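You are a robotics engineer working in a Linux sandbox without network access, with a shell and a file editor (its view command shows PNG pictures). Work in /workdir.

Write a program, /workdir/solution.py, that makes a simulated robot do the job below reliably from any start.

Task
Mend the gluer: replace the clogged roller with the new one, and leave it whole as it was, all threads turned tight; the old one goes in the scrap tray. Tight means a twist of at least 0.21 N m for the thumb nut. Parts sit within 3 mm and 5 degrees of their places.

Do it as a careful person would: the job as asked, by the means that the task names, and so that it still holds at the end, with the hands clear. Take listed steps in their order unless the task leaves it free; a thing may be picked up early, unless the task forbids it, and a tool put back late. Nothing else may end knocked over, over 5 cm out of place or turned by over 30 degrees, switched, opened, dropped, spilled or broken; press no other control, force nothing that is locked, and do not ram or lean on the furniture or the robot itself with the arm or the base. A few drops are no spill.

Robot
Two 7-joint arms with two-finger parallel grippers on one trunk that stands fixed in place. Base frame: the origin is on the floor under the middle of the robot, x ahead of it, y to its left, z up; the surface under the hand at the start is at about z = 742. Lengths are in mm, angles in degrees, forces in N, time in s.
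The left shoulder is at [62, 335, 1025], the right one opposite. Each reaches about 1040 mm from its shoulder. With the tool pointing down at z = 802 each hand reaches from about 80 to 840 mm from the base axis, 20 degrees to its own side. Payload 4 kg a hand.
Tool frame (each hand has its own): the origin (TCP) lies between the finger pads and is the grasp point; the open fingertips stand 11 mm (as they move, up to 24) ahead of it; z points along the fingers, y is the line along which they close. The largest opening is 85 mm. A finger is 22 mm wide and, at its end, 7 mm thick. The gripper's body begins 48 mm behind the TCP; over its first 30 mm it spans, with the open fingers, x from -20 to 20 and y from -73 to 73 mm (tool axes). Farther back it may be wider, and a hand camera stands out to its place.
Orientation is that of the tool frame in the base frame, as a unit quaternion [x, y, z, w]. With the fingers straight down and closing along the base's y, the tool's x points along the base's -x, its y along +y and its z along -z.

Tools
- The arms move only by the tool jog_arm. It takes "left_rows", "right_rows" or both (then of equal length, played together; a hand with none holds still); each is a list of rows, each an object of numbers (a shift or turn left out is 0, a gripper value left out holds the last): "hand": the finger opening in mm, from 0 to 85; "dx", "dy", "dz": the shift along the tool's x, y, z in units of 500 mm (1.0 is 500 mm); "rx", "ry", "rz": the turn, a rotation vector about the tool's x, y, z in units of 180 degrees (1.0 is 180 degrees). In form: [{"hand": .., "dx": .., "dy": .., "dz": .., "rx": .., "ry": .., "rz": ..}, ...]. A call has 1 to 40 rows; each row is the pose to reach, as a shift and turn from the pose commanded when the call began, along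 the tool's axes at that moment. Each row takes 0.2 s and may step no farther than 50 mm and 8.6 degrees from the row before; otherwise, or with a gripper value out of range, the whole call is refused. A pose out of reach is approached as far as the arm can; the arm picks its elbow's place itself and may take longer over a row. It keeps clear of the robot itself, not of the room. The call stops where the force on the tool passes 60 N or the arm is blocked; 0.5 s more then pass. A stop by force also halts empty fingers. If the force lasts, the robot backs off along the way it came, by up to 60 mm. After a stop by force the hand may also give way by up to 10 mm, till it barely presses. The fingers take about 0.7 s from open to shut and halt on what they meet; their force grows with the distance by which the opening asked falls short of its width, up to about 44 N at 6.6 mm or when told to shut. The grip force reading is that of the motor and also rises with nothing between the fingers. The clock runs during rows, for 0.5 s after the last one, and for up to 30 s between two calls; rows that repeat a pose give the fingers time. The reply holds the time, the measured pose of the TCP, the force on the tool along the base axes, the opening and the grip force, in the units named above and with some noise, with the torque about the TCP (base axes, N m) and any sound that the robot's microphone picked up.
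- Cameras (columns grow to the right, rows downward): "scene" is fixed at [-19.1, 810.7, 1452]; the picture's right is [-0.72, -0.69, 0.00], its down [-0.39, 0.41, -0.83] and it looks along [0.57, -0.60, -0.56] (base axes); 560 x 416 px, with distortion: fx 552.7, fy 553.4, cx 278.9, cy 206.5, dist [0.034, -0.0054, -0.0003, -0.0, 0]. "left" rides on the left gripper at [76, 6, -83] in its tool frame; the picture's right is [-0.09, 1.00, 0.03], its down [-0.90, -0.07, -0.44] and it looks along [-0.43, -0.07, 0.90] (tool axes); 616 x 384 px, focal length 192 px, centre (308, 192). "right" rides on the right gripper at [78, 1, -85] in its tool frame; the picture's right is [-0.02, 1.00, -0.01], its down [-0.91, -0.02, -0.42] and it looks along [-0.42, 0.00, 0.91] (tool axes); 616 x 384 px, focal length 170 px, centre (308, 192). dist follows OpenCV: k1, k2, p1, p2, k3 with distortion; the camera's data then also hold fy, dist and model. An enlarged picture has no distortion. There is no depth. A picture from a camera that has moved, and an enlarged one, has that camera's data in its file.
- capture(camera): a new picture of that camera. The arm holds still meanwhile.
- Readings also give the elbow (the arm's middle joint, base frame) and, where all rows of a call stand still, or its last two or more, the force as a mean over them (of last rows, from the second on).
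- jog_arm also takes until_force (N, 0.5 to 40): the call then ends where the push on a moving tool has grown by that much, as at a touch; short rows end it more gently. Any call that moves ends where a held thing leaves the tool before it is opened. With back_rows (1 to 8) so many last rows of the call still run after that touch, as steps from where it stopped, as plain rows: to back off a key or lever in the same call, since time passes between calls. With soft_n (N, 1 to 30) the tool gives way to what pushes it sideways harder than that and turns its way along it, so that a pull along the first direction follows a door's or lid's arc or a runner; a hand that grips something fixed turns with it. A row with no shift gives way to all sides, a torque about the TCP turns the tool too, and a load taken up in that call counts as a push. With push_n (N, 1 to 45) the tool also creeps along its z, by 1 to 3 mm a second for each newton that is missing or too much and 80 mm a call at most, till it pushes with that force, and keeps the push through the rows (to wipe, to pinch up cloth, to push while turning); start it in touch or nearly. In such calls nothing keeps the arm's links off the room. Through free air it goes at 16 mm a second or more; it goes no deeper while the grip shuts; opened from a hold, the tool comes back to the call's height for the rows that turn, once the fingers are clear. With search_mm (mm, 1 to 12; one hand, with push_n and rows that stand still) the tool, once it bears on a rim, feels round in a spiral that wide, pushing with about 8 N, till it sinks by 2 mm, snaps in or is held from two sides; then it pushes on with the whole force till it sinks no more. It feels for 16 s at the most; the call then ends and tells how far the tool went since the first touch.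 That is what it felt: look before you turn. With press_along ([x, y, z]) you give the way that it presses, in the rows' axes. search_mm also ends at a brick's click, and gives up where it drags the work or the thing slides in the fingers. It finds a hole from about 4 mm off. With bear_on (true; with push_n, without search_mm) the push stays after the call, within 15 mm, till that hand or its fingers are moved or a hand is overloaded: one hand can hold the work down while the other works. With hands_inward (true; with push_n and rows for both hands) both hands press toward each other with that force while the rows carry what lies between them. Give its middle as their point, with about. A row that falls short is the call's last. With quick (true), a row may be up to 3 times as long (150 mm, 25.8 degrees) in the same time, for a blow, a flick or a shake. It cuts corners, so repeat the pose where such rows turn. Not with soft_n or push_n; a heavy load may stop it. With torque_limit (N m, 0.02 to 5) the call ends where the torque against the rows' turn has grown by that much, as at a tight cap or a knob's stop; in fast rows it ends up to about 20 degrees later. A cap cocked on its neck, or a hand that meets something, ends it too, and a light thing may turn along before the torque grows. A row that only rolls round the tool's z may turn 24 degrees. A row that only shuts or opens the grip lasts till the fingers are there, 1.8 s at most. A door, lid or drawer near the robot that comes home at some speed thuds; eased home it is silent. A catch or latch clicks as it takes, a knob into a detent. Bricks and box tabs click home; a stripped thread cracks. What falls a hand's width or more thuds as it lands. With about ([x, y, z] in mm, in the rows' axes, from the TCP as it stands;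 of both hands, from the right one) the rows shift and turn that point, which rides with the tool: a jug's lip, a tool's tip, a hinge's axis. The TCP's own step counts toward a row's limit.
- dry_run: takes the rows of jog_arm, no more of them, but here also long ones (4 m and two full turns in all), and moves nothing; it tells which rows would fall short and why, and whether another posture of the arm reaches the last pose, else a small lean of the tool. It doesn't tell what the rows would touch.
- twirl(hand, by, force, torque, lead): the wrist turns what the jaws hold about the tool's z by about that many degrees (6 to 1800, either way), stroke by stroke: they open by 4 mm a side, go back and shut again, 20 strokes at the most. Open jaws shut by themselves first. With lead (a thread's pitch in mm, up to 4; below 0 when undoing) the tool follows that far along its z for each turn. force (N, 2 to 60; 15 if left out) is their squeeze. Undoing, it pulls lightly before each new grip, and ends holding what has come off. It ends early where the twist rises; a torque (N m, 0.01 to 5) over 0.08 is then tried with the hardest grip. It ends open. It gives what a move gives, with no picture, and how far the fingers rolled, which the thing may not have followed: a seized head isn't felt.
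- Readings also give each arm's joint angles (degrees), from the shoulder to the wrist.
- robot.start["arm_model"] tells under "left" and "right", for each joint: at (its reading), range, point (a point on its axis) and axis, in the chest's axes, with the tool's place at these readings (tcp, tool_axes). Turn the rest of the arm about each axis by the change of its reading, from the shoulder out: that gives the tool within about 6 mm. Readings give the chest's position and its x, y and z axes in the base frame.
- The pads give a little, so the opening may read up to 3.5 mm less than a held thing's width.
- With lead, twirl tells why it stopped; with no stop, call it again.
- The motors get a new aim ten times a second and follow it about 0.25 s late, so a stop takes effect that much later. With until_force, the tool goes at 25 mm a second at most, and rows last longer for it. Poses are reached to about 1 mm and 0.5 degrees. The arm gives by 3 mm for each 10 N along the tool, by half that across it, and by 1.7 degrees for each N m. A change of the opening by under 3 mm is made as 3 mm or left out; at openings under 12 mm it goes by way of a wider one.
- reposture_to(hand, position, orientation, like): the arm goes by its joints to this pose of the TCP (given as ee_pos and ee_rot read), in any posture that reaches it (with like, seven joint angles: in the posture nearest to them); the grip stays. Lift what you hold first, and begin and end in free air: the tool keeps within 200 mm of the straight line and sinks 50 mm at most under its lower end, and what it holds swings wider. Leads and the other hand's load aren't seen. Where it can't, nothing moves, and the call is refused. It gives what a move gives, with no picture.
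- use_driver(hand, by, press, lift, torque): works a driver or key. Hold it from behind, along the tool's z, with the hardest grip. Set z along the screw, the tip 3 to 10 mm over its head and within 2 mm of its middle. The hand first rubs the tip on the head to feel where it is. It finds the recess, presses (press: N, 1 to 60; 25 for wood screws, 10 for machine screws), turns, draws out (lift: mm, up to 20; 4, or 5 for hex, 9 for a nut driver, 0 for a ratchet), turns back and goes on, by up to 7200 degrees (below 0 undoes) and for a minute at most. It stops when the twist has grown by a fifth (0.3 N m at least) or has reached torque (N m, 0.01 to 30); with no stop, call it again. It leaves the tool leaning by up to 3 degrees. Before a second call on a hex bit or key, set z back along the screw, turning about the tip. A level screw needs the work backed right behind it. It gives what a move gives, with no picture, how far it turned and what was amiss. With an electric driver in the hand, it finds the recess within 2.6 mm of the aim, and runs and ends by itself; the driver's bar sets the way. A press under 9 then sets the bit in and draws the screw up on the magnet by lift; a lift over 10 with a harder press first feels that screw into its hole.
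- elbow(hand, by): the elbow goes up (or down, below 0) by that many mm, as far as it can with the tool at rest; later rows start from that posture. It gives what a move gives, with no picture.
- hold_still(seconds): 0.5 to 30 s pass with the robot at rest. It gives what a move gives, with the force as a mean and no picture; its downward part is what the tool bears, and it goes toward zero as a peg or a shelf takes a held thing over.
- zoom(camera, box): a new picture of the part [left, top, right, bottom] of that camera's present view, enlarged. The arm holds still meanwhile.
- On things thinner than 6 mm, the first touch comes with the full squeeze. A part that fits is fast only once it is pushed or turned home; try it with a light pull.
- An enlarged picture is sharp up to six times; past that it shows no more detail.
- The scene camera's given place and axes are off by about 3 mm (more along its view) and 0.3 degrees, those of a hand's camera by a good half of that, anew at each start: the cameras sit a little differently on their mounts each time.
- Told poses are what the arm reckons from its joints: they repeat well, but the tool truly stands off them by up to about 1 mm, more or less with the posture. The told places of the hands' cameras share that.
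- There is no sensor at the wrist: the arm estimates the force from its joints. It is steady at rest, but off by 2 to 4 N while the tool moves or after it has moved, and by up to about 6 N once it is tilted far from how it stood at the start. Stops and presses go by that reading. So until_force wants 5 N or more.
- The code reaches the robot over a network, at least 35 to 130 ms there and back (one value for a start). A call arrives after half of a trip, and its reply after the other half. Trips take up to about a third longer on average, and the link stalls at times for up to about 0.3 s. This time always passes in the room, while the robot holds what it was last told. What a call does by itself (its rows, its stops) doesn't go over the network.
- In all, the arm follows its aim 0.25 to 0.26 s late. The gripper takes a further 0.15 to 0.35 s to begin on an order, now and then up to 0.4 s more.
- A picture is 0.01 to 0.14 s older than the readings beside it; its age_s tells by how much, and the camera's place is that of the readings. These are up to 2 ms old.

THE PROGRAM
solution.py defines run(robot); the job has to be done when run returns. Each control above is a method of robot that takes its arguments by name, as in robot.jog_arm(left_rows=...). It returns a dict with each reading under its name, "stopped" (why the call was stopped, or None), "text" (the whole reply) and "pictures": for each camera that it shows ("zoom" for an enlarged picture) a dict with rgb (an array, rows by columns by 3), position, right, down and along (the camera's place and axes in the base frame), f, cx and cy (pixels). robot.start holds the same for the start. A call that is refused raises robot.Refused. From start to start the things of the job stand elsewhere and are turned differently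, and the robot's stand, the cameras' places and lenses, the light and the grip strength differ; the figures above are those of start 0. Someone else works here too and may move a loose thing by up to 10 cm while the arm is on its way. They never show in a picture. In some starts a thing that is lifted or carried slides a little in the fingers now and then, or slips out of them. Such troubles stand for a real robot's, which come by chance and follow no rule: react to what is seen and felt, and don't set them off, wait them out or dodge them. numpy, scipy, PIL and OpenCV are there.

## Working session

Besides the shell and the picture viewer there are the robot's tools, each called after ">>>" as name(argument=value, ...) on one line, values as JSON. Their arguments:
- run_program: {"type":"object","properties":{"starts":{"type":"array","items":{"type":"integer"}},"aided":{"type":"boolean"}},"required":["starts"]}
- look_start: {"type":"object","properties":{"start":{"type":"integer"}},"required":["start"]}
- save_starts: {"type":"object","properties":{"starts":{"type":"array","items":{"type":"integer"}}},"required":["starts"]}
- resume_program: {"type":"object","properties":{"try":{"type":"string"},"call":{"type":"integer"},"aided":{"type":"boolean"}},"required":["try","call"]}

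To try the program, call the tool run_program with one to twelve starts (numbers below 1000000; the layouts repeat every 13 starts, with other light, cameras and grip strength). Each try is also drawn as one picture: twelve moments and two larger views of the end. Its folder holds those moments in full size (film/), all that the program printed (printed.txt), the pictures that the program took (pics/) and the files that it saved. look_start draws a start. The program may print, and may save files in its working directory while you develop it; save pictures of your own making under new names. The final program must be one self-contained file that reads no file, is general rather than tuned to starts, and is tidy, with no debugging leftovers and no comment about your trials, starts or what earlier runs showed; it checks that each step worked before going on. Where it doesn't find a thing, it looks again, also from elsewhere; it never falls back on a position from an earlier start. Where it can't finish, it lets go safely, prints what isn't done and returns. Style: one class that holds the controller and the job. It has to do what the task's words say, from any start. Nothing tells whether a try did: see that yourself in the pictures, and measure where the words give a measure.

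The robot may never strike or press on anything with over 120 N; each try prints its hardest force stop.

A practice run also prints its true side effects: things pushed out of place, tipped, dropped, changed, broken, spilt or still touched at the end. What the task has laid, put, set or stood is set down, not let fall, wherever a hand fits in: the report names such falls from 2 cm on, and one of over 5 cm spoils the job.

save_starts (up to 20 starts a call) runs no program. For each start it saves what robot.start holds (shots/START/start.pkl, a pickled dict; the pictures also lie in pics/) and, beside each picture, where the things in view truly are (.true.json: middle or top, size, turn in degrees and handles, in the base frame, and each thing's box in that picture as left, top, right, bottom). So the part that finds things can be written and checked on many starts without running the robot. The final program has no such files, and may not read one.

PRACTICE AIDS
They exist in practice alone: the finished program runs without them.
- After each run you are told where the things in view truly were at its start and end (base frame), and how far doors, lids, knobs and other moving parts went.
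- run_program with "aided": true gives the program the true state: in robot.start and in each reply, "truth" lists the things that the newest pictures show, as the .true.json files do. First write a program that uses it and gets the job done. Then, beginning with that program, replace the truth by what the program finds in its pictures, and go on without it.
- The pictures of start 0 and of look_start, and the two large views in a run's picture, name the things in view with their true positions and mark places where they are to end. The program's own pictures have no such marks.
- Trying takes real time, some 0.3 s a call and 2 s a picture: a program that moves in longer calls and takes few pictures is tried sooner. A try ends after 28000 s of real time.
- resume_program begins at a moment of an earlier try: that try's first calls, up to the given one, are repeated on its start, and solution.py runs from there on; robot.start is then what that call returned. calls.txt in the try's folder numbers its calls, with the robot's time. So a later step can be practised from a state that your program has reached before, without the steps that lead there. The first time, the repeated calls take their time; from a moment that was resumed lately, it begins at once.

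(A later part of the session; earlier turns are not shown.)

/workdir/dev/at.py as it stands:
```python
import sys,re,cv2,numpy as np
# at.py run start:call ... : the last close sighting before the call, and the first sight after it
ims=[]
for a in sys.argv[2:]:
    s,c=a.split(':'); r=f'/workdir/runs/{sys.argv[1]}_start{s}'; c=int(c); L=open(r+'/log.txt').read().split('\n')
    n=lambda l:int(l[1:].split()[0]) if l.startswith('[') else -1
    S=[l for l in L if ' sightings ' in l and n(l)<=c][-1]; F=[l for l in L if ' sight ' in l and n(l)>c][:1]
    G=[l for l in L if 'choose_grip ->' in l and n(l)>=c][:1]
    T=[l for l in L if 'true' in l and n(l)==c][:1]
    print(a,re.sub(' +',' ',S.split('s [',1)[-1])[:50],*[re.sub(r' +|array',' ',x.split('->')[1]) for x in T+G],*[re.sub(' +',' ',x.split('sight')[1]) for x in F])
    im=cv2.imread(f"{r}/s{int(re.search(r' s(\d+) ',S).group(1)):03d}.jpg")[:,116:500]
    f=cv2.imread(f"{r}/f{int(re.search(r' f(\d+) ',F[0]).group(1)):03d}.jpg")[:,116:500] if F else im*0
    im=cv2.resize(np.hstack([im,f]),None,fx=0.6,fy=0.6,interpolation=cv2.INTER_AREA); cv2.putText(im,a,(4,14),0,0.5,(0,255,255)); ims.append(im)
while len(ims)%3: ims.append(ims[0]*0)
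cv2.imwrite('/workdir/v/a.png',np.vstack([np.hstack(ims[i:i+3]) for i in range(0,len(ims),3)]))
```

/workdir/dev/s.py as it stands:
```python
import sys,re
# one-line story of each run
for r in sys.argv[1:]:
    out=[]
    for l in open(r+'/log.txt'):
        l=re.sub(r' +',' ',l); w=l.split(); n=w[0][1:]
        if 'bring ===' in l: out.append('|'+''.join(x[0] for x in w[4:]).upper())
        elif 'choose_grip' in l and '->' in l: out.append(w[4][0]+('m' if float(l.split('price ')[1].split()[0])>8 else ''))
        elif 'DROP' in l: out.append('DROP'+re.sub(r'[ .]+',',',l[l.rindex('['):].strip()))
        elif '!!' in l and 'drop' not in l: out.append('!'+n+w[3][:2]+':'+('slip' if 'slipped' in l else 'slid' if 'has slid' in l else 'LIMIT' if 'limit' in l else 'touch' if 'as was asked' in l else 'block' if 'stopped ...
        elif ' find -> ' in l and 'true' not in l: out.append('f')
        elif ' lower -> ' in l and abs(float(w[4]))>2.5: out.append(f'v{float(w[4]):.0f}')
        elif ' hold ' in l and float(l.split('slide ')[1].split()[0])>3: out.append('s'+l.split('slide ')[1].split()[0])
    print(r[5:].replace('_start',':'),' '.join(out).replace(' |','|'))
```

>>> run_program(starts=[19,21,22,23,24,39,1000,1001], aided=true)

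```text
start 19: the program ran to its end; ended at 2063 s after 1136 calls; force stops 0; side effects: none; picture: runs/024_start19/film.png
truly, at the start (base frame, mm): new roller middle [749.0, 264.0, 777.0], turned -119.0 degrees; pressure roller middle [651.0, -22.0, 843.0], turned -86.0 degrees; spacer block middle [657.0, -112.0, 821.0], turned -86.0 degrees; spacer block middle [645.0, 68.0, 821.0], turned 94.0 degrees; bridge bar middle [651.0, -22.0, 870.0], turned -86.0 degrees; thumb nut middle [704.0, -98.0, 872.0], turned -86.0 degrees; thumb nut middle [599.0, 54.0, 872.0], turned 143.0 degrees; clogged roller middle [651.0, -22.0, 798.0], turned -86.0 degrees; scrap tray top [763.0, -290.0, 753.0], turned -84.0 degrees; roller cradle middle [687.0, 235.0, 755.0], turned -117.0 degrees
truly, at the end (base frame, mm): new roller middle [652.0, -22.0, 798.0], turned 94.0 degrees; pressure roller middle [651.0, -21.0, 843.0], turned -86.0 degrees; spacer block middle [658.0, -113.0, 821.0], turned -86.0 degrees; spacer block middle [645.0, 69.0, 821.0], turned 94.0 degrees; bridge bar middle [652.0, -21.0, 870.0], turned -86.0 degrees; thumb nut middle [704.0, -98.0, 872.0], turned 179.0 degrees; thumb nut middle [599.0, 54.0, 872.0], turned -97.0 degrees; clogged roller middle [763.0, -289.0, 775.0], turned -84.0 degrees; scrap tray top [763.0, -290.0, 753.0], turned -84.0 degrees
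The gluer is mended.
calls 1136 clock 2063.1 real 2138 cpu 299

start 21: the program ran to its end; ended at 1846 s after 1011 calls; force stops 0; side effects: none; picture: runs/024_start21/film.png
truly, at the start (base frame, mm): new roller middle [599.0, 399.0, 766.0], turned 170.0 degrees; pressure roller middle [655.0, 231.0, 837.0], turned -91.0 degrees; spacer block middle [653.0, 143.0, 815.0], turned -91.0 degrees; spacer block middle [657.0, 320.0, 815.0], turned 89.0 degrees; bridge bar middle [655.0, 231.0, 863.0], turned -91.0 degrees; thumb nut middle [700.0, 152.0, 866.0], turned -105.0 degrees; thumb nut middle [611.0, 310.0, 866.0], turned 79.0 degrees; clogged roller middle [655.0, 231.0, 793.0], turned -91.0 degrees; scrap tray top [730.0, -64.0, 748.0], turned -111.0 degrees
truly, at the end (base frame, mm): new roller middle [655.0, 231.0, 793.0], turned 89.0 degrees; pressure roller middle [655.0, 231.0, 837.0], turned -91.0 degrees; spacer block middle [653.0, 142.0, 815.0], turned -92.0 degrees; spacer block middle [658.0, 321.0, 815.0], turned 89.0 degrees; bridge bar middle [656.0, 232.0, 863.0], turned -91.0 degrees; thumb nut middle [700.0, 152.0, 865.0], turned -128.0 degrees; thumb nut middle [611.0, 310.0, 865.0], turned -144.0 degrees; clogged roller middle [730.0, -64.0, 770.0], turned 69.0 degrees; scrap tray top [730.0, -64.0, 748.0], turned -111.0 degrees; right punched insole middle [493.0, -665.0, 759.0], turned -89.0 degrees; insole rest middle [498.0, -665.0, 751.0], turned -1.0 degrees; right pegged last middle [684.0, -630.0, 783.0], turned 2.0 degrees; left pegged last middle [682.0, -725.0, 783.0], turned -4.0 degrees; roller cradle middle [643.0, 547.0, 751.0], turned 79.0 degrees; left punched insole middle [493.0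, -875.0, 759.0], turned -93.0 degrees; insole rest middle [488.0, -875.0, 751.0], turned -1.0 degrees
The gluer is mended.
calls 1011 clock 1845.9 real 1911 cpu 279

start 22: the program ran to its end; ended at 1594 s after 871 calls; force stops 0; side effects: gr spacer on the floor; picture: runs/024_start22/film.png
truly, at the start (base frame, mm): new roller middle [675.0, 596.0, 755.0], turned 24.0 degrees; pressure roller middle [596.0, 359.0, 834.0], turned -84.0 degrees; spacer block middle [606.0, 261.0, 809.0], turned -84.0 degrees; spacer block middle [585.0, 456.0, 809.0], turned 96.0 degrees; bridge bar middle [596.0, 359.0, 862.0], turned -84.0 degrees; thumb nut middle [656.0, 278.0, 865.0], turned 119.0 degrees; thumb nut middle [536.0, 439.0, 866.0], turned 0.0 degrees; clogged roller middle [596.0, 359.0, 785.0], turned -84.0 degrees; scrap tray top [725.0, 98.0, 735.0], turned -74.0 degrees
truly, at the end (base frame, mm): new roller middle [443.0, 731.0, 755.0], turned 51.0 degrees; pressure roller middle [448.0, 358.0, 755.0], turned -84.0 degrees; spacer block middle [504.0, 162.0, 746.0], turned -173.0 degrees; spacer block middle [-229.0, 1789.0, 6.0], turned 66.0 degrees; bridge bar middle [520.0, -22.0, 749.0], turned -84.0 degrees; thumb nut middle [576.0, 155.0, 743.0], turned -3.0 degrees; thumb nut middle [581.0, 519.0, 743.0], turned 78.0 degrees; clogged roller middle [726.0, 99.0, 759.0], turned -74.0 degrees; scrap tray top [725.0, 98.0, 735.0], turned -74.0 degrees; scrap tray middle [725.0, 98.0, 749.0], turned -74.0 degrees; roller cradle middle [557.0, 626.0, 738.0], turned -56.0 degrees
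gone left spacer
calls 871 clock 1593.5 real 1750 cpu 478

start 23: the program ran to its end; ended at 1458 s after 821 calls; force stops 0; side effects: none; picture: runs/024_start23/film.png
truly, at the start (base frame, mm): new roller middle [479.0, 192.0, 759.0], turned 179.0 degrees; pressure roller middle [491.0, 38.0, 828.0], turned -92.0 degrees; spacer block middle [487.0, -48.0, 807.0], turned -92.0 degrees; spacer block middle [495.0, 124.0, 807.0], turned 87.0 degrees; bridge bar middle [492.0, 38.0, 854.0], turned -92.0 degrees; thumb nut middle [533.0, -40.0, 857.0], turned 169.0 degrees; thumb nut middle [450.0, 115.0, 856.0], turned -9.0 degrees; clogged roller middle [491.0, 38.0, 786.0], turned -92.0 degrees; scrap tray top [566.0, -232.0, 742.0], turned -84.0 degrees; scrap tray middle [566.0, -232.0, 757.0], turned -84.0 degrees; roller cradle middle [552.0, 333.0, 744.0], turned -79.0 degrees
truly, at the end (base frame, mm): new roller middle [492.0, 38.0, 786.0], turned -92.0 degrees; pressure roller middle [492.0, 38.0, 828.0], turned -93.0 degrees; spacer block middle [488.0, -49.0, 807.0], turned -92.0 degrees; spacer block middle [495.0, 124.0, 807.0], turned 87.0 degrees; bridge bar middle [492.0, 39.0, 853.0], turned 87.0 degrees; thumb nut middle [533.0, -40.0, 855.0], turned 59.0 degrees; thumb nut middle [450.0, 115.0, 855.0], turned -67.0 degrees; clogged roller middle [567.0, -232.0, 763.0], turned -84.0 degrees; scrap tray top [566.0, -232.0, 742.0], turned -84.0 degrees; right pegged last middle [502.0, -824.0, 778.0], turned 1.0 degrees; right punched insole middle [310.0, -856.0, 754.0], turned -90.0 degrees; left pegged last middle [498.0, -918.0, 778.0], turned -5.0 degrees; insole rest middle [315.0, -856.0, 745.0], turned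 -2.0 degrees
The gluer is mended.
calls 821 clock 1458.4 real 1542 cpu 180

start 24: the program ran to its end; ended at 795 s after 435 calls; force stops 0; side effects: gr old on the floor; gr old was dropped, not set down; picture: runs/024_start24/film.png
truly, at the start (base frame, mm): new roller middle [403.0, 372.0, 767.0], turned -32.0 degrees; pressure roller middle [547.0, 393.0, 842.0], turned -52.0 degrees; spacer block middle [606.0, 319.0, 819.0], turned -52.0 degrees; spacer block middle [489.0, 467.0, 819.0], turned 128.0 degrees; bridge bar middle [548.0, 393.0, 870.0], turned -52.0 degrees; thumb nut middle [638.0, 359.0, 873.0], turned -23.0 degrees; thumb nut middle [458.0, 428.0, 873.0], turned -6.0 degrees; clogged roller middle [548.0, 393.0, 795.0], turned -52.0 degrees; scrap tray top [800.0, 254.0, 747.0], turned -52.0 degrees; roller cradle middle [357.0, 682.0, 750.0], turned -4.0 degrees
truly, at the end (base frame, mm): new roller middle [815.0, -57.0, 767.0], turned -43.0 degrees; pressure roller middle [317.0, 523.0, 767.0], turned -7.0 degrees; spacer block middle [710.0, 189.0, 757.0], turned -52.0 degrees; spacer block middle [245.0, 760.0, 757.0], turned 173.0 degrees; bridge bar middle [616.0, 121.0, 761.0], turned -51.0 degrees; thumb nut middle [667.0, 107.0, 759.0], turned -152.0 degrees; thumb nut middle [438.0, 528.0, 754.0], turned -1.0 degrees; clogged roller middle [233.0, 348.0, 27.0], turned 44.0 degrees; scrap tray top [801.0, 255.0, 747.0], turned -52.0 degrees; roller cradle middle [357.0, 682.0, 750.0], turned -4.0 degrees; leaflet middle [611.0, 869.0, 886.0], turned -53.0 degrees
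Not finished. Still to be put in place: the clogged roller, the new roller, the left spacer, the right spacer, the pressure roller, the bridge, the left nut, the right nut.
calls 435 clock 795.3 real 893 cpu 143

start 39: the program ran to its end; ended at 3192 s after 1904 calls; force stops 0; side effects: gr nut on the floor; picture: runs/024_start39/film.png
truly, at the start (base frame, mm): new roller middle [411.0, 304.0, 763.0], turned -180.0 degrees; pressure roller middle [450.0, 155.0, 833.0], turned -90.0 degrees; spacer block middle [451.0, 68.0, 811.0], turned -90.0 degrees; spacer block middle [450.0, 242.0, 811.0], turned 90.0 degrees; bridge bar middle [451.0, 155.0, 858.0], turned -90.0 degrees; thumb nut middle [496.0, 78.0, 860.0], turned -90.0 degrees; thumb nut middle [405.0, 231.0, 861.0], turned -1.0 degrees; clogged roller middle [451.0, 155.0, 789.0], turned -90.0 degrees; scrap tray top [522.0, -133.0, 746.0], turned -101.0 degrees; scrap tray middle [522.0, -133.0, 761.0], turned -101.0 degrees
truly, at the end (base frame, mm): new roller middle [451.0, 155.0, 789.0], turned -90.0 degrees; pressure roller middle [451.0, 155.0, 833.0], turned -90.0 degrees; spacer block middle [451.0, 243.0, 811.0], turned 90.0 degrees; bridge bar middle [451.0, 154.0, 858.0], turned 90.0 degrees; thumb nut middle [405.0, 231.0, 860.0], turned -96.0 degrees; clogged roller middle [522.0, -133.0, 767.0], turned 79.0 degrees; scrap tray top [522.0, -133.0, 746.0], turned -101.0 degrees; right pegged last middle [501.0, -705.0, 782.0], turned 3.0 degrees; left pegged last middle [502.0, -800.0, 782.0], turned -3.0 degrees; roller cradle middle [498.0, 481.0, 748.0], turned -101.0 degrees; right punched insole middle [311.0, -746.0, 758.0], turned -88.0 degrees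; insole rest middle [316.0, -746.0, 749.0], turned 0.0 degrees
The gluer is mended.
calls 1904 clock 3191.7 real 3255 cpu 616

start 1000: the program ran to its end; ended at 1836 s after 1075 calls; force stops 0; side effects: gr press on the floor; picture: runs/024_start1000/film.png
truly, at the start (base frame, mm): new roller middle [607.0, 370.0, 776.0], turned 84.0 degrees; pressure roller middle [490.0, 87.0, 838.0], turned -86.0 degrees; spacer block middle [495.0, 2.0, 817.0], turned -86.0 degrees; spacer block middle [484.0, 173.0, 817.0], turned 94.0 degrees; bridge bar middle [490.0, 87.0, 863.0], turned -86.0 degrees; thumb nut middle [539.0, 15.0, 866.0], turned -34.0 degrees; thumb nut middle [441.0, 160.0, 866.0], turned 79.0 degrees; clogged roller middle [490.0, 87.0, 796.0], turned -86.0 degrees; scrap tray top [594.0, -195.0, 753.0], turned -100.0 degrees; scrap tray middle [594.0, -195.0, 768.0], turned -100.0 degrees; roller cradle middle [563.0, 342.0, 755.0], turned -100.0 degrees
truly, at the end (base frame, mm): new roller middle [491.0, 87.0, 796.0], turned -86.0 degrees; pressure roller middle [144.0, 485.0, 30.0], turned 166.0 degrees; spacer block middle [487.0, -168.0, 762.0], turned -176.0 degrees; spacer block middle [456.0, 460.0, 762.0], turned -177.0 degrees; bridge bar middle [380.0, -156.0, 765.0], turned -87.0 degrees; thumb nut middle [485.0, -89.0, 759.0], turned 105.0 degrees; thumb nut middle [460.0, 248.0, 759.0], turned -154.0 degrees; clogged roller middle [595.0, -194.0, 774.0], turned 79.0 degrees; scrap tray top [594.0, -195.0, 753.0], turned -100.0 degrees; right pegged last middle [591.0, -768.0, 788.0], turned 7.0 degrees; right punched insole middle [403.0, -820.0, 764.0], turned -84.0 degrees; insole rest middle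 [409.0, -819.0, 755.0], turned 4.0 degrees
Not finished. Still to be put in place: the new roller, the left spacer, the right spacer, the pressure roller, the bridge, the left nut, the right nut.
calls 1075 clock 1836.0 real 1910 cpu 324

start 1001: the program ran to its end; ended at 2016 s after 1208 calls; force stops 0; side effects: none; picture: runs/024_start1001/film.png
truly, at the start (base frame, mm): new roller middle [411.0, 304.0, 763.0], turned -180.0 degrees; pressure roller middle [450.0, 155.0, 833.0], turned -90.0 degrees; spacer block middle [451.0, 68.0, 811.0], turned -90.0 degrees; spacer block middle [450.0, 242.0, 811.0], turned 90.0 degrees; bridge bar middle [451.0, 155.0, 858.0], turned -90.0 degrees; thumb nut middle [496.0, 78.0, 860.0], turned -90.0 degrees; thumb nut middle [405.0, 231.0, 861.0], turned -1.0 degrees; clogged roller middle [451.0, 155.0, 789.0], turned -90.0 degrees; scrap tray top [522.0, -133.0, 746.0], turned -101.0 degrees; scrap tray middle [522.0, -133.0, 761.0], turned -101.0 degrees; roller cradle middle [498.0, 482.0, 748.0], turned -101.0 degrees; leaflet middle [739.0, 380.0, 866.0], turned -91.0 degrees
truly, at the end (base frame, mm): 
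Not finished. Still to be put in place: the left spacer, the right spacer, the pressure roller, the bridge, the left nut, the right nut.
calls 1208 clock 2015.8 real 1967 cpu 324
```

```bash
cd /workdir && python dev/s.py runs/024* | cut -c1-1100
```

```text
024:1000 f|RN l|LN l|B l|PR l|RS l DROP[,75,-1,142,] f rm f|LS l DROP[-77,0,146,] f l|CR r|NR l|LS l DROP[-379,-1,42,] f l|RS r|PR r DROP[-65,-40,157,]|RS r|LS l DROP[-200,-66,136,] f l|NR l !797ta:touch l !799ta:touch l !808ta:touch l !818ta:touch r !829ta:touch r !838ta:touch r !848ta:touch r !858ta:touch r !868ta:touch r !879ta:touch !879br:its_place|NR r !890ta:touch r !899ta:touch r !908ta:touch r !917ta:touch r !927ta:touch r !936ta:touch r !946ta:touch r !954ta:touch r !963ta:touch r !972ta:touch !972br:its_place|NR r !982ta:touch r !991ta:touch r !1002ta:touch r !1011ta:touch r !1022ta:touch r !1032ta:touch r !1042ta:touch r !1051ta:touch r !1061ta:touch r !1072ta:touch !1072br:its_place
024:1001 f|RN l DROP[166,-26,160,] f lm f|LN l DROP[-194,-13,159,] f rm !238pa:falls_short sinf v3 f rm f|B r|PR r|RS r DROP[144,-68,154,] f rm f|LS l DROP[-158,-2,151,] f l|CR l DROP[,0,-1,131,] f l|NR l|LS l DROP[-480,2,66,] f l !573ta:touch l !582ta:touch f l !601ta:touch l !611ta:touch l !620ta:touch f l !640ta:touch l !650ta:touch l !658ta:touch f lm !677ta:touch !677br:its_place|NR l|NR l|LS l !736ta:touch l !743ta:touch l !752ta:touch f l !770ta:touch l !779ta:touch l !787ta:touch f l !807ta:touch l !816ta:touch l !824ta:touch f l !844ta:touch !844br:its_place|NR l|NR l|LS l !909ta:touch l !916ta:touch l !923ta:touch f l !942ta:touch l !950ta:touch l !957ta:touch f l !977ta:touch l !985ta:touch l !992ta:touch f l !1011ta:touch !1011br:its_place|NR l|NR l DROP[-329,-136,41,] f l|LS l !1098ta:touch l !1106ta:touch l !1113ta:touch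 f l !1133ta:touch l !1140ta:touch l !1149ta:touch f l !1169ta:touch l !1178ta:touch l !1187ta:touch f lm !1206ta:touch !1206br:its_place
024:19 f|RN r DROP[184,-25,155,] f rm f|LN r|B r s3.3|PR r !264pa:slip f r|RS r|LS l DROP[-165,-8,82,] f lm f|CR r|NR l|LS l f l DROP[-388,66,60,] f lm f lm f f l|RS r|PR r DROP[,220,-123,97,] f r|B r DROP[449,-98,134,] f r s4.4|LN r DROP[-167,-108,78,] f r|RN rm f rm f rm DROP[185,-18,117,] f rm f rm f rm s11.6 f f rm f r
024:21 f|RN l|LN l|B l v3|PR l DROP[,-1,-151,136,] f l|RS l DROP[,80,-1,143,] f rm f|LS l DROP[-78,-0,140,] f l s16.6 !456pa:falls_short s16.5 l|CR l !505sc:falls_short l|NR l|LS l|RS r DROP[464,-1,53,] f r|PR l|B l|LN l DROP[-224,2,141,] f lm f lm f f lm f l|RN l
024:22 f|RN l|LN l|B l|PR l DROP[,-1,-122,178,] f l|RS l|LS l DROP[-85,0,162,] f l|CR l|NR l|LS l f lm f l DROP[-350,3,169,]|NR l DROP[-70,-20,178,] f l|LS
024:23 f|RN r|LN r|B r|PR r|RS r|LS r DROP[-205,-114,111,] f lm f|CR r|NR r DROP[-154,-18,144,] f r|LS l v37 v37 v38|RS l DROP[110,11,152,] f r|PR r DROP[,51,-148,133,] f r|B r DROP[237,-80,139,] f r|LN r|RN r f r
024:24 f|RN l DROP[189,-9,80,] f lm f|LN l DROP[-83,-49,172,] f l|B l|PR l|RS l DROP[,85,-1,144,] f lm f|LS l|CR l DROP[,67,27,172,] f lm !391ta:clogged_roller f lm sinf sinf sinf !430pa:clogged_roller !430pa:clogged_roller !430pa:clogged_roller !430pa:clogged_roller !430pa:clogged_roller !430pa:clogged_roller !430pa:clogged_roller !430pa:clogged_roller !430br:its_place|CR !430pa:clogged_roller !430pa:clogged_roller !430pa:clogged_roller !430pa:clogged_roller !430pa:clogged_roller !430pa:clogged_roller !430pa:clogged_roller !430pa:clogged_roller !430pa:clogged_roller !430pa:clogged_roller !430br:its_place|CR !430pa:clogged_roller !430pa:clogged_roller !430pa:clogged_roller !430pa:clogged_roller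 !430pa:clogged_roller !430pa:clogged_roller !430pa:clogged_roller !430pa:clogged_roller !430pa:clogged_roller !430pa:clogged_roller !430br:its_place|CR !430pa:clogged_roller !430pa:clogged_roller !430pa:clogged_roller !430pa:clogged_roller !430pa:clogged_roller !430pa:clogged_roller !430pa:clogged_roller !430pa:clogged_roller !430pa:clogged_roller !430pa:clogged_roller !430br:its_place !430pa:
024:39 f|RN l DROP[142,-9,159,] f lm f|LN l|B l !222pa:slip f l|PR l|RS l DROP[,78,0,140,] f lm f|LS l DROP[-77,-0,146,] f lm f|CR l|NR l|LS l DROP[-494,0,107,] f l|RS l DROP[266,-24,122,] f lm f l|PR l|B l|LN l DROP[-235,1,144,] f lm !698ta:touch lm s5.8 f f lm f lm f lm f f lm f l|RN lm !1081fi:falls_short|LN l|B l|PR l|RS l|LS l DROP[-76,1,150,] f l|NR l|RN|NR l|LS l|RS l v3 s4.6|PR l|B l|LN l
```

```bash
cd /workdir && cat > dev/r.sh <<'E'
grep -E "^($2) " /workdir/runs/${1%:*}_start${1#*:}/raw.txt | sed 's/ M \[[^]]*\]//; s/jog_arm //; s/  */ /g; s/stopped in row/STOP/; s/(.* hand): the//' | cut -c1-${3:-165}
E
cat > dev/l.sh <<'E'
awk -v a=$2 -v b=$3 '{n=substr($1,2)+0} n>=a && n<=b' /workdir/runs/${1%:*}_start${1#*:}/log.txt | grep -v "${4:-sightings}" | sed 's/  */ /g; s/array//g' | cut -c1-150
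E
chmod +x dev/*.sh; dev/l.sh 024:1000 790 808; dev/r.sh 024:1000 "797|799|808"; dev/r.sh 024:1001 "573|582|601"; dev/l.sh 024:24 383 430 | uniq | head -14; python dev/at.py 024 1000:790 1001:560 24:380 24:402 19:800 19:830 | cut -c1-260
```

```text
[791 1404] lower -> 0.24 miss [ 0.56 -1.02] F [1.1 0.3 1.3] at [-375. -1. 12.1][-90. -0. 0.]
[793 1407] bring === new roller
[793 1407] choose_grip -> left [490.3 88.1 806.4][-86.3 0. -0. ] w 40 price 0 roll -56 strain 2 clash 0
[797 1414] !! take the left arm was stopped in row 2 (left hand): the force on the tool changed by as much as was asked; the commanded pose now lies o
[797 1414] choose_grip -> left [490.3 88.1 806.4][-86.3 0. -0. ] w 40 price 0 roll -56 strain 2 clash 0
[799 1418] !! take the left arm was stopped in row 5 (left hand): the force on the tool changed by as much as was asked; the commanded pose now lies o
[799 1418] choose_grip -> left [490.3 88.1 811.3][-86.3 0. -0. ] w 40 price 8 roll -56 strain 2 clash 0
[803 1422] f84 sight new roller 0.62 d [ 0.8 0.6 0.1 0. -0. -0.1]
[808 1430] !! take the left arm was stopped in row 4 (left hand): the force on the tool changed by as much as was asked; the commanded pose now lies o
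[808 1430] choose_grip -> left [491. 85.2 806.3][-86.4 12. -0. ] w 40 price 0 roll -51 strain 14 clash 0
797 1414.1 l glide<move<_move 5 [484.4 84.1 909. ][-87.1 -0.3 -1.5] F [0.9 0.2 2.6] w 71.5 0.6 j [ 40 33 17 89 -12 61 67] STOP 2  force on the tool changed by as muc
799 1417.8 l glide<move<_move 5 [488.3 84.4 876.9][-86.9 -0.9 -0.3] F [-2.3 0.7 6.8] w 74.0 0.6 j [ 39 35 15 92 -12 54 68] STOP 5  force on the tool changed by as mu
808 1430.1 l glide<move<_move 9 [491.4 87.9 842. ][-86.1 0. -0.3] F [2.5 1.1 3.5] w 55.2 0.1 j [ 39 38 15 93 -12 50 68] STOP 4  force on the tool changed by as much 
573 1000.5 l glide<move<_move 9 [461.1 565.4 777.3][135.4 0.3 0.2] F [-1. 0.9 2.8] w 27.7 0.0 j [ 4 55 59 104 -57 57 -56] STOP 9  force on the tool changed by as muc
582 1012.5 l glide<move<_move 9 [460.5 564.6 777.3][135.4 0.4 -0. ] F [-0.1 2. 1.7] w 27.7 0.1 j [ 4 54 58 104 -56 56 -56] STOP 9  force on the tool changed by as mu
601 1048.4 l glide<move<_move 9 [460.7 566.3 777.4][135.3 0.3 -0.2] F [ 0. 0.8 -0.3] w 27.0 0.1 j [ 4 54 58 104 -56 56 -57] STOP 9  force on the tool changed by as m
[384 698] f32 sight clogged roller 0.80 d [-0. 0.9 0.5 0.1 -0.1 -0.3]
[391 710] !! take the fingers did not close on the clogged roller
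[391 710] find clogged roller
[402 728] find -> [386. 340.5 765.2][-38.2 -0.1 0. ] flat True seated False
[402 728] find -> true [([-161, -276, -717])]
[402 728] choose_grip -> left [413.9 308.8 774.4][-68.2 18. 15. ] w 60 price 287 roll -44 strain 25 clash 452
[406 743] f35 sight clogged roller 0.79 d [-0.1 -0.2 1.4 0. -0.1 -0. ]
[418 764] f36 hold clogged roller 0.11/0.14 slide inf d [ 0. 0. 0. -0. 0. -0.]
[425 777] f37 hold clogged roller 0.13/0.16 slide inf d [ 0. 0. 0. 0. -0. -0.]
[429 783] f38 hold clogged roller 0.12/0.13 slide inf d [ 0. 0. 0. 0. -0. 0.]
[430 783] !! park there is no room for the clogged roller
[430 783] !! bring the clogged roller could not be brought to its place
[430 783] bring === clogged roller
[430 783] !! park there is no room for the clogged roller
1000:790 -260 -128 11]F 0.73/0.91 [-260 -128 11] 0.73/0.87   left [490.3 88.1 806.4][-86.3 0. -0. ] w 40 price 0 roll -56 strain 2 clash 0  new roller 0.62 d [ 0.8 0.6 0.1 0. -0. -0.1]
1001:560 -428 -8 15] 0.71/0.86 [-428 -8 15] 0.71/0.86 [-428  left [461.7 565.4 771.6][135.5 0.2 -0.1] w 13 price 0 roll 105 strain 3 clash 5  left spacer 0.84 d [-0. -0.6 0.4 -0. -0.2 -0.1]
24:380  -60 -161 23] 0.72/0.84 [ -60 -161 23] 0.72/0.84 [  true [ ([-161, -276, -717])]  left [395.9 325.5 800.5][-40.6 0. 15. ] w 41 price 338 roll -27 strain 16 clash 17  clogged roller 0.80 d [-0. 0.9 0.5 0.1 -0.1 -0.3]
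24:402  -60 -161 22]F 0.71/0.88 [ -60 -161 22] 0.71/0.84   true [ ([-161, -276, -717])]  left [413.9 308.8 774.4][-68.2 18. 15. ] w 60 price 287 roll -44 strain 25 clash 452  clogged roller 0.79 d [-0.1 -0.2 1.4 0. -0.1 -0. ]
19:800 -167 -108 9]F 0.73/0.81 [-167 -108 9] 0.74/0.77 [-  right [ 645.9 -212.8 778.7][4.1 0. 0. ] w 27 price 33 roll -8 strain 0 clash 7  left nut 0.80 d [ 0.4 -0.3 0.9 0.1 -0.2 8.2]
19:830 -167 -108 9]F 0.73/0.81 [-167 -108 9] 0.74/0.77 [-  right [ 646.8 -206.9 778.8][4.2 0. 0. ] w 27 price 33 roll -8 strain 0 clash 7  right nut 0.80 d [-1.2 0.1 -0.4 -0. -0.2 0.1]
```

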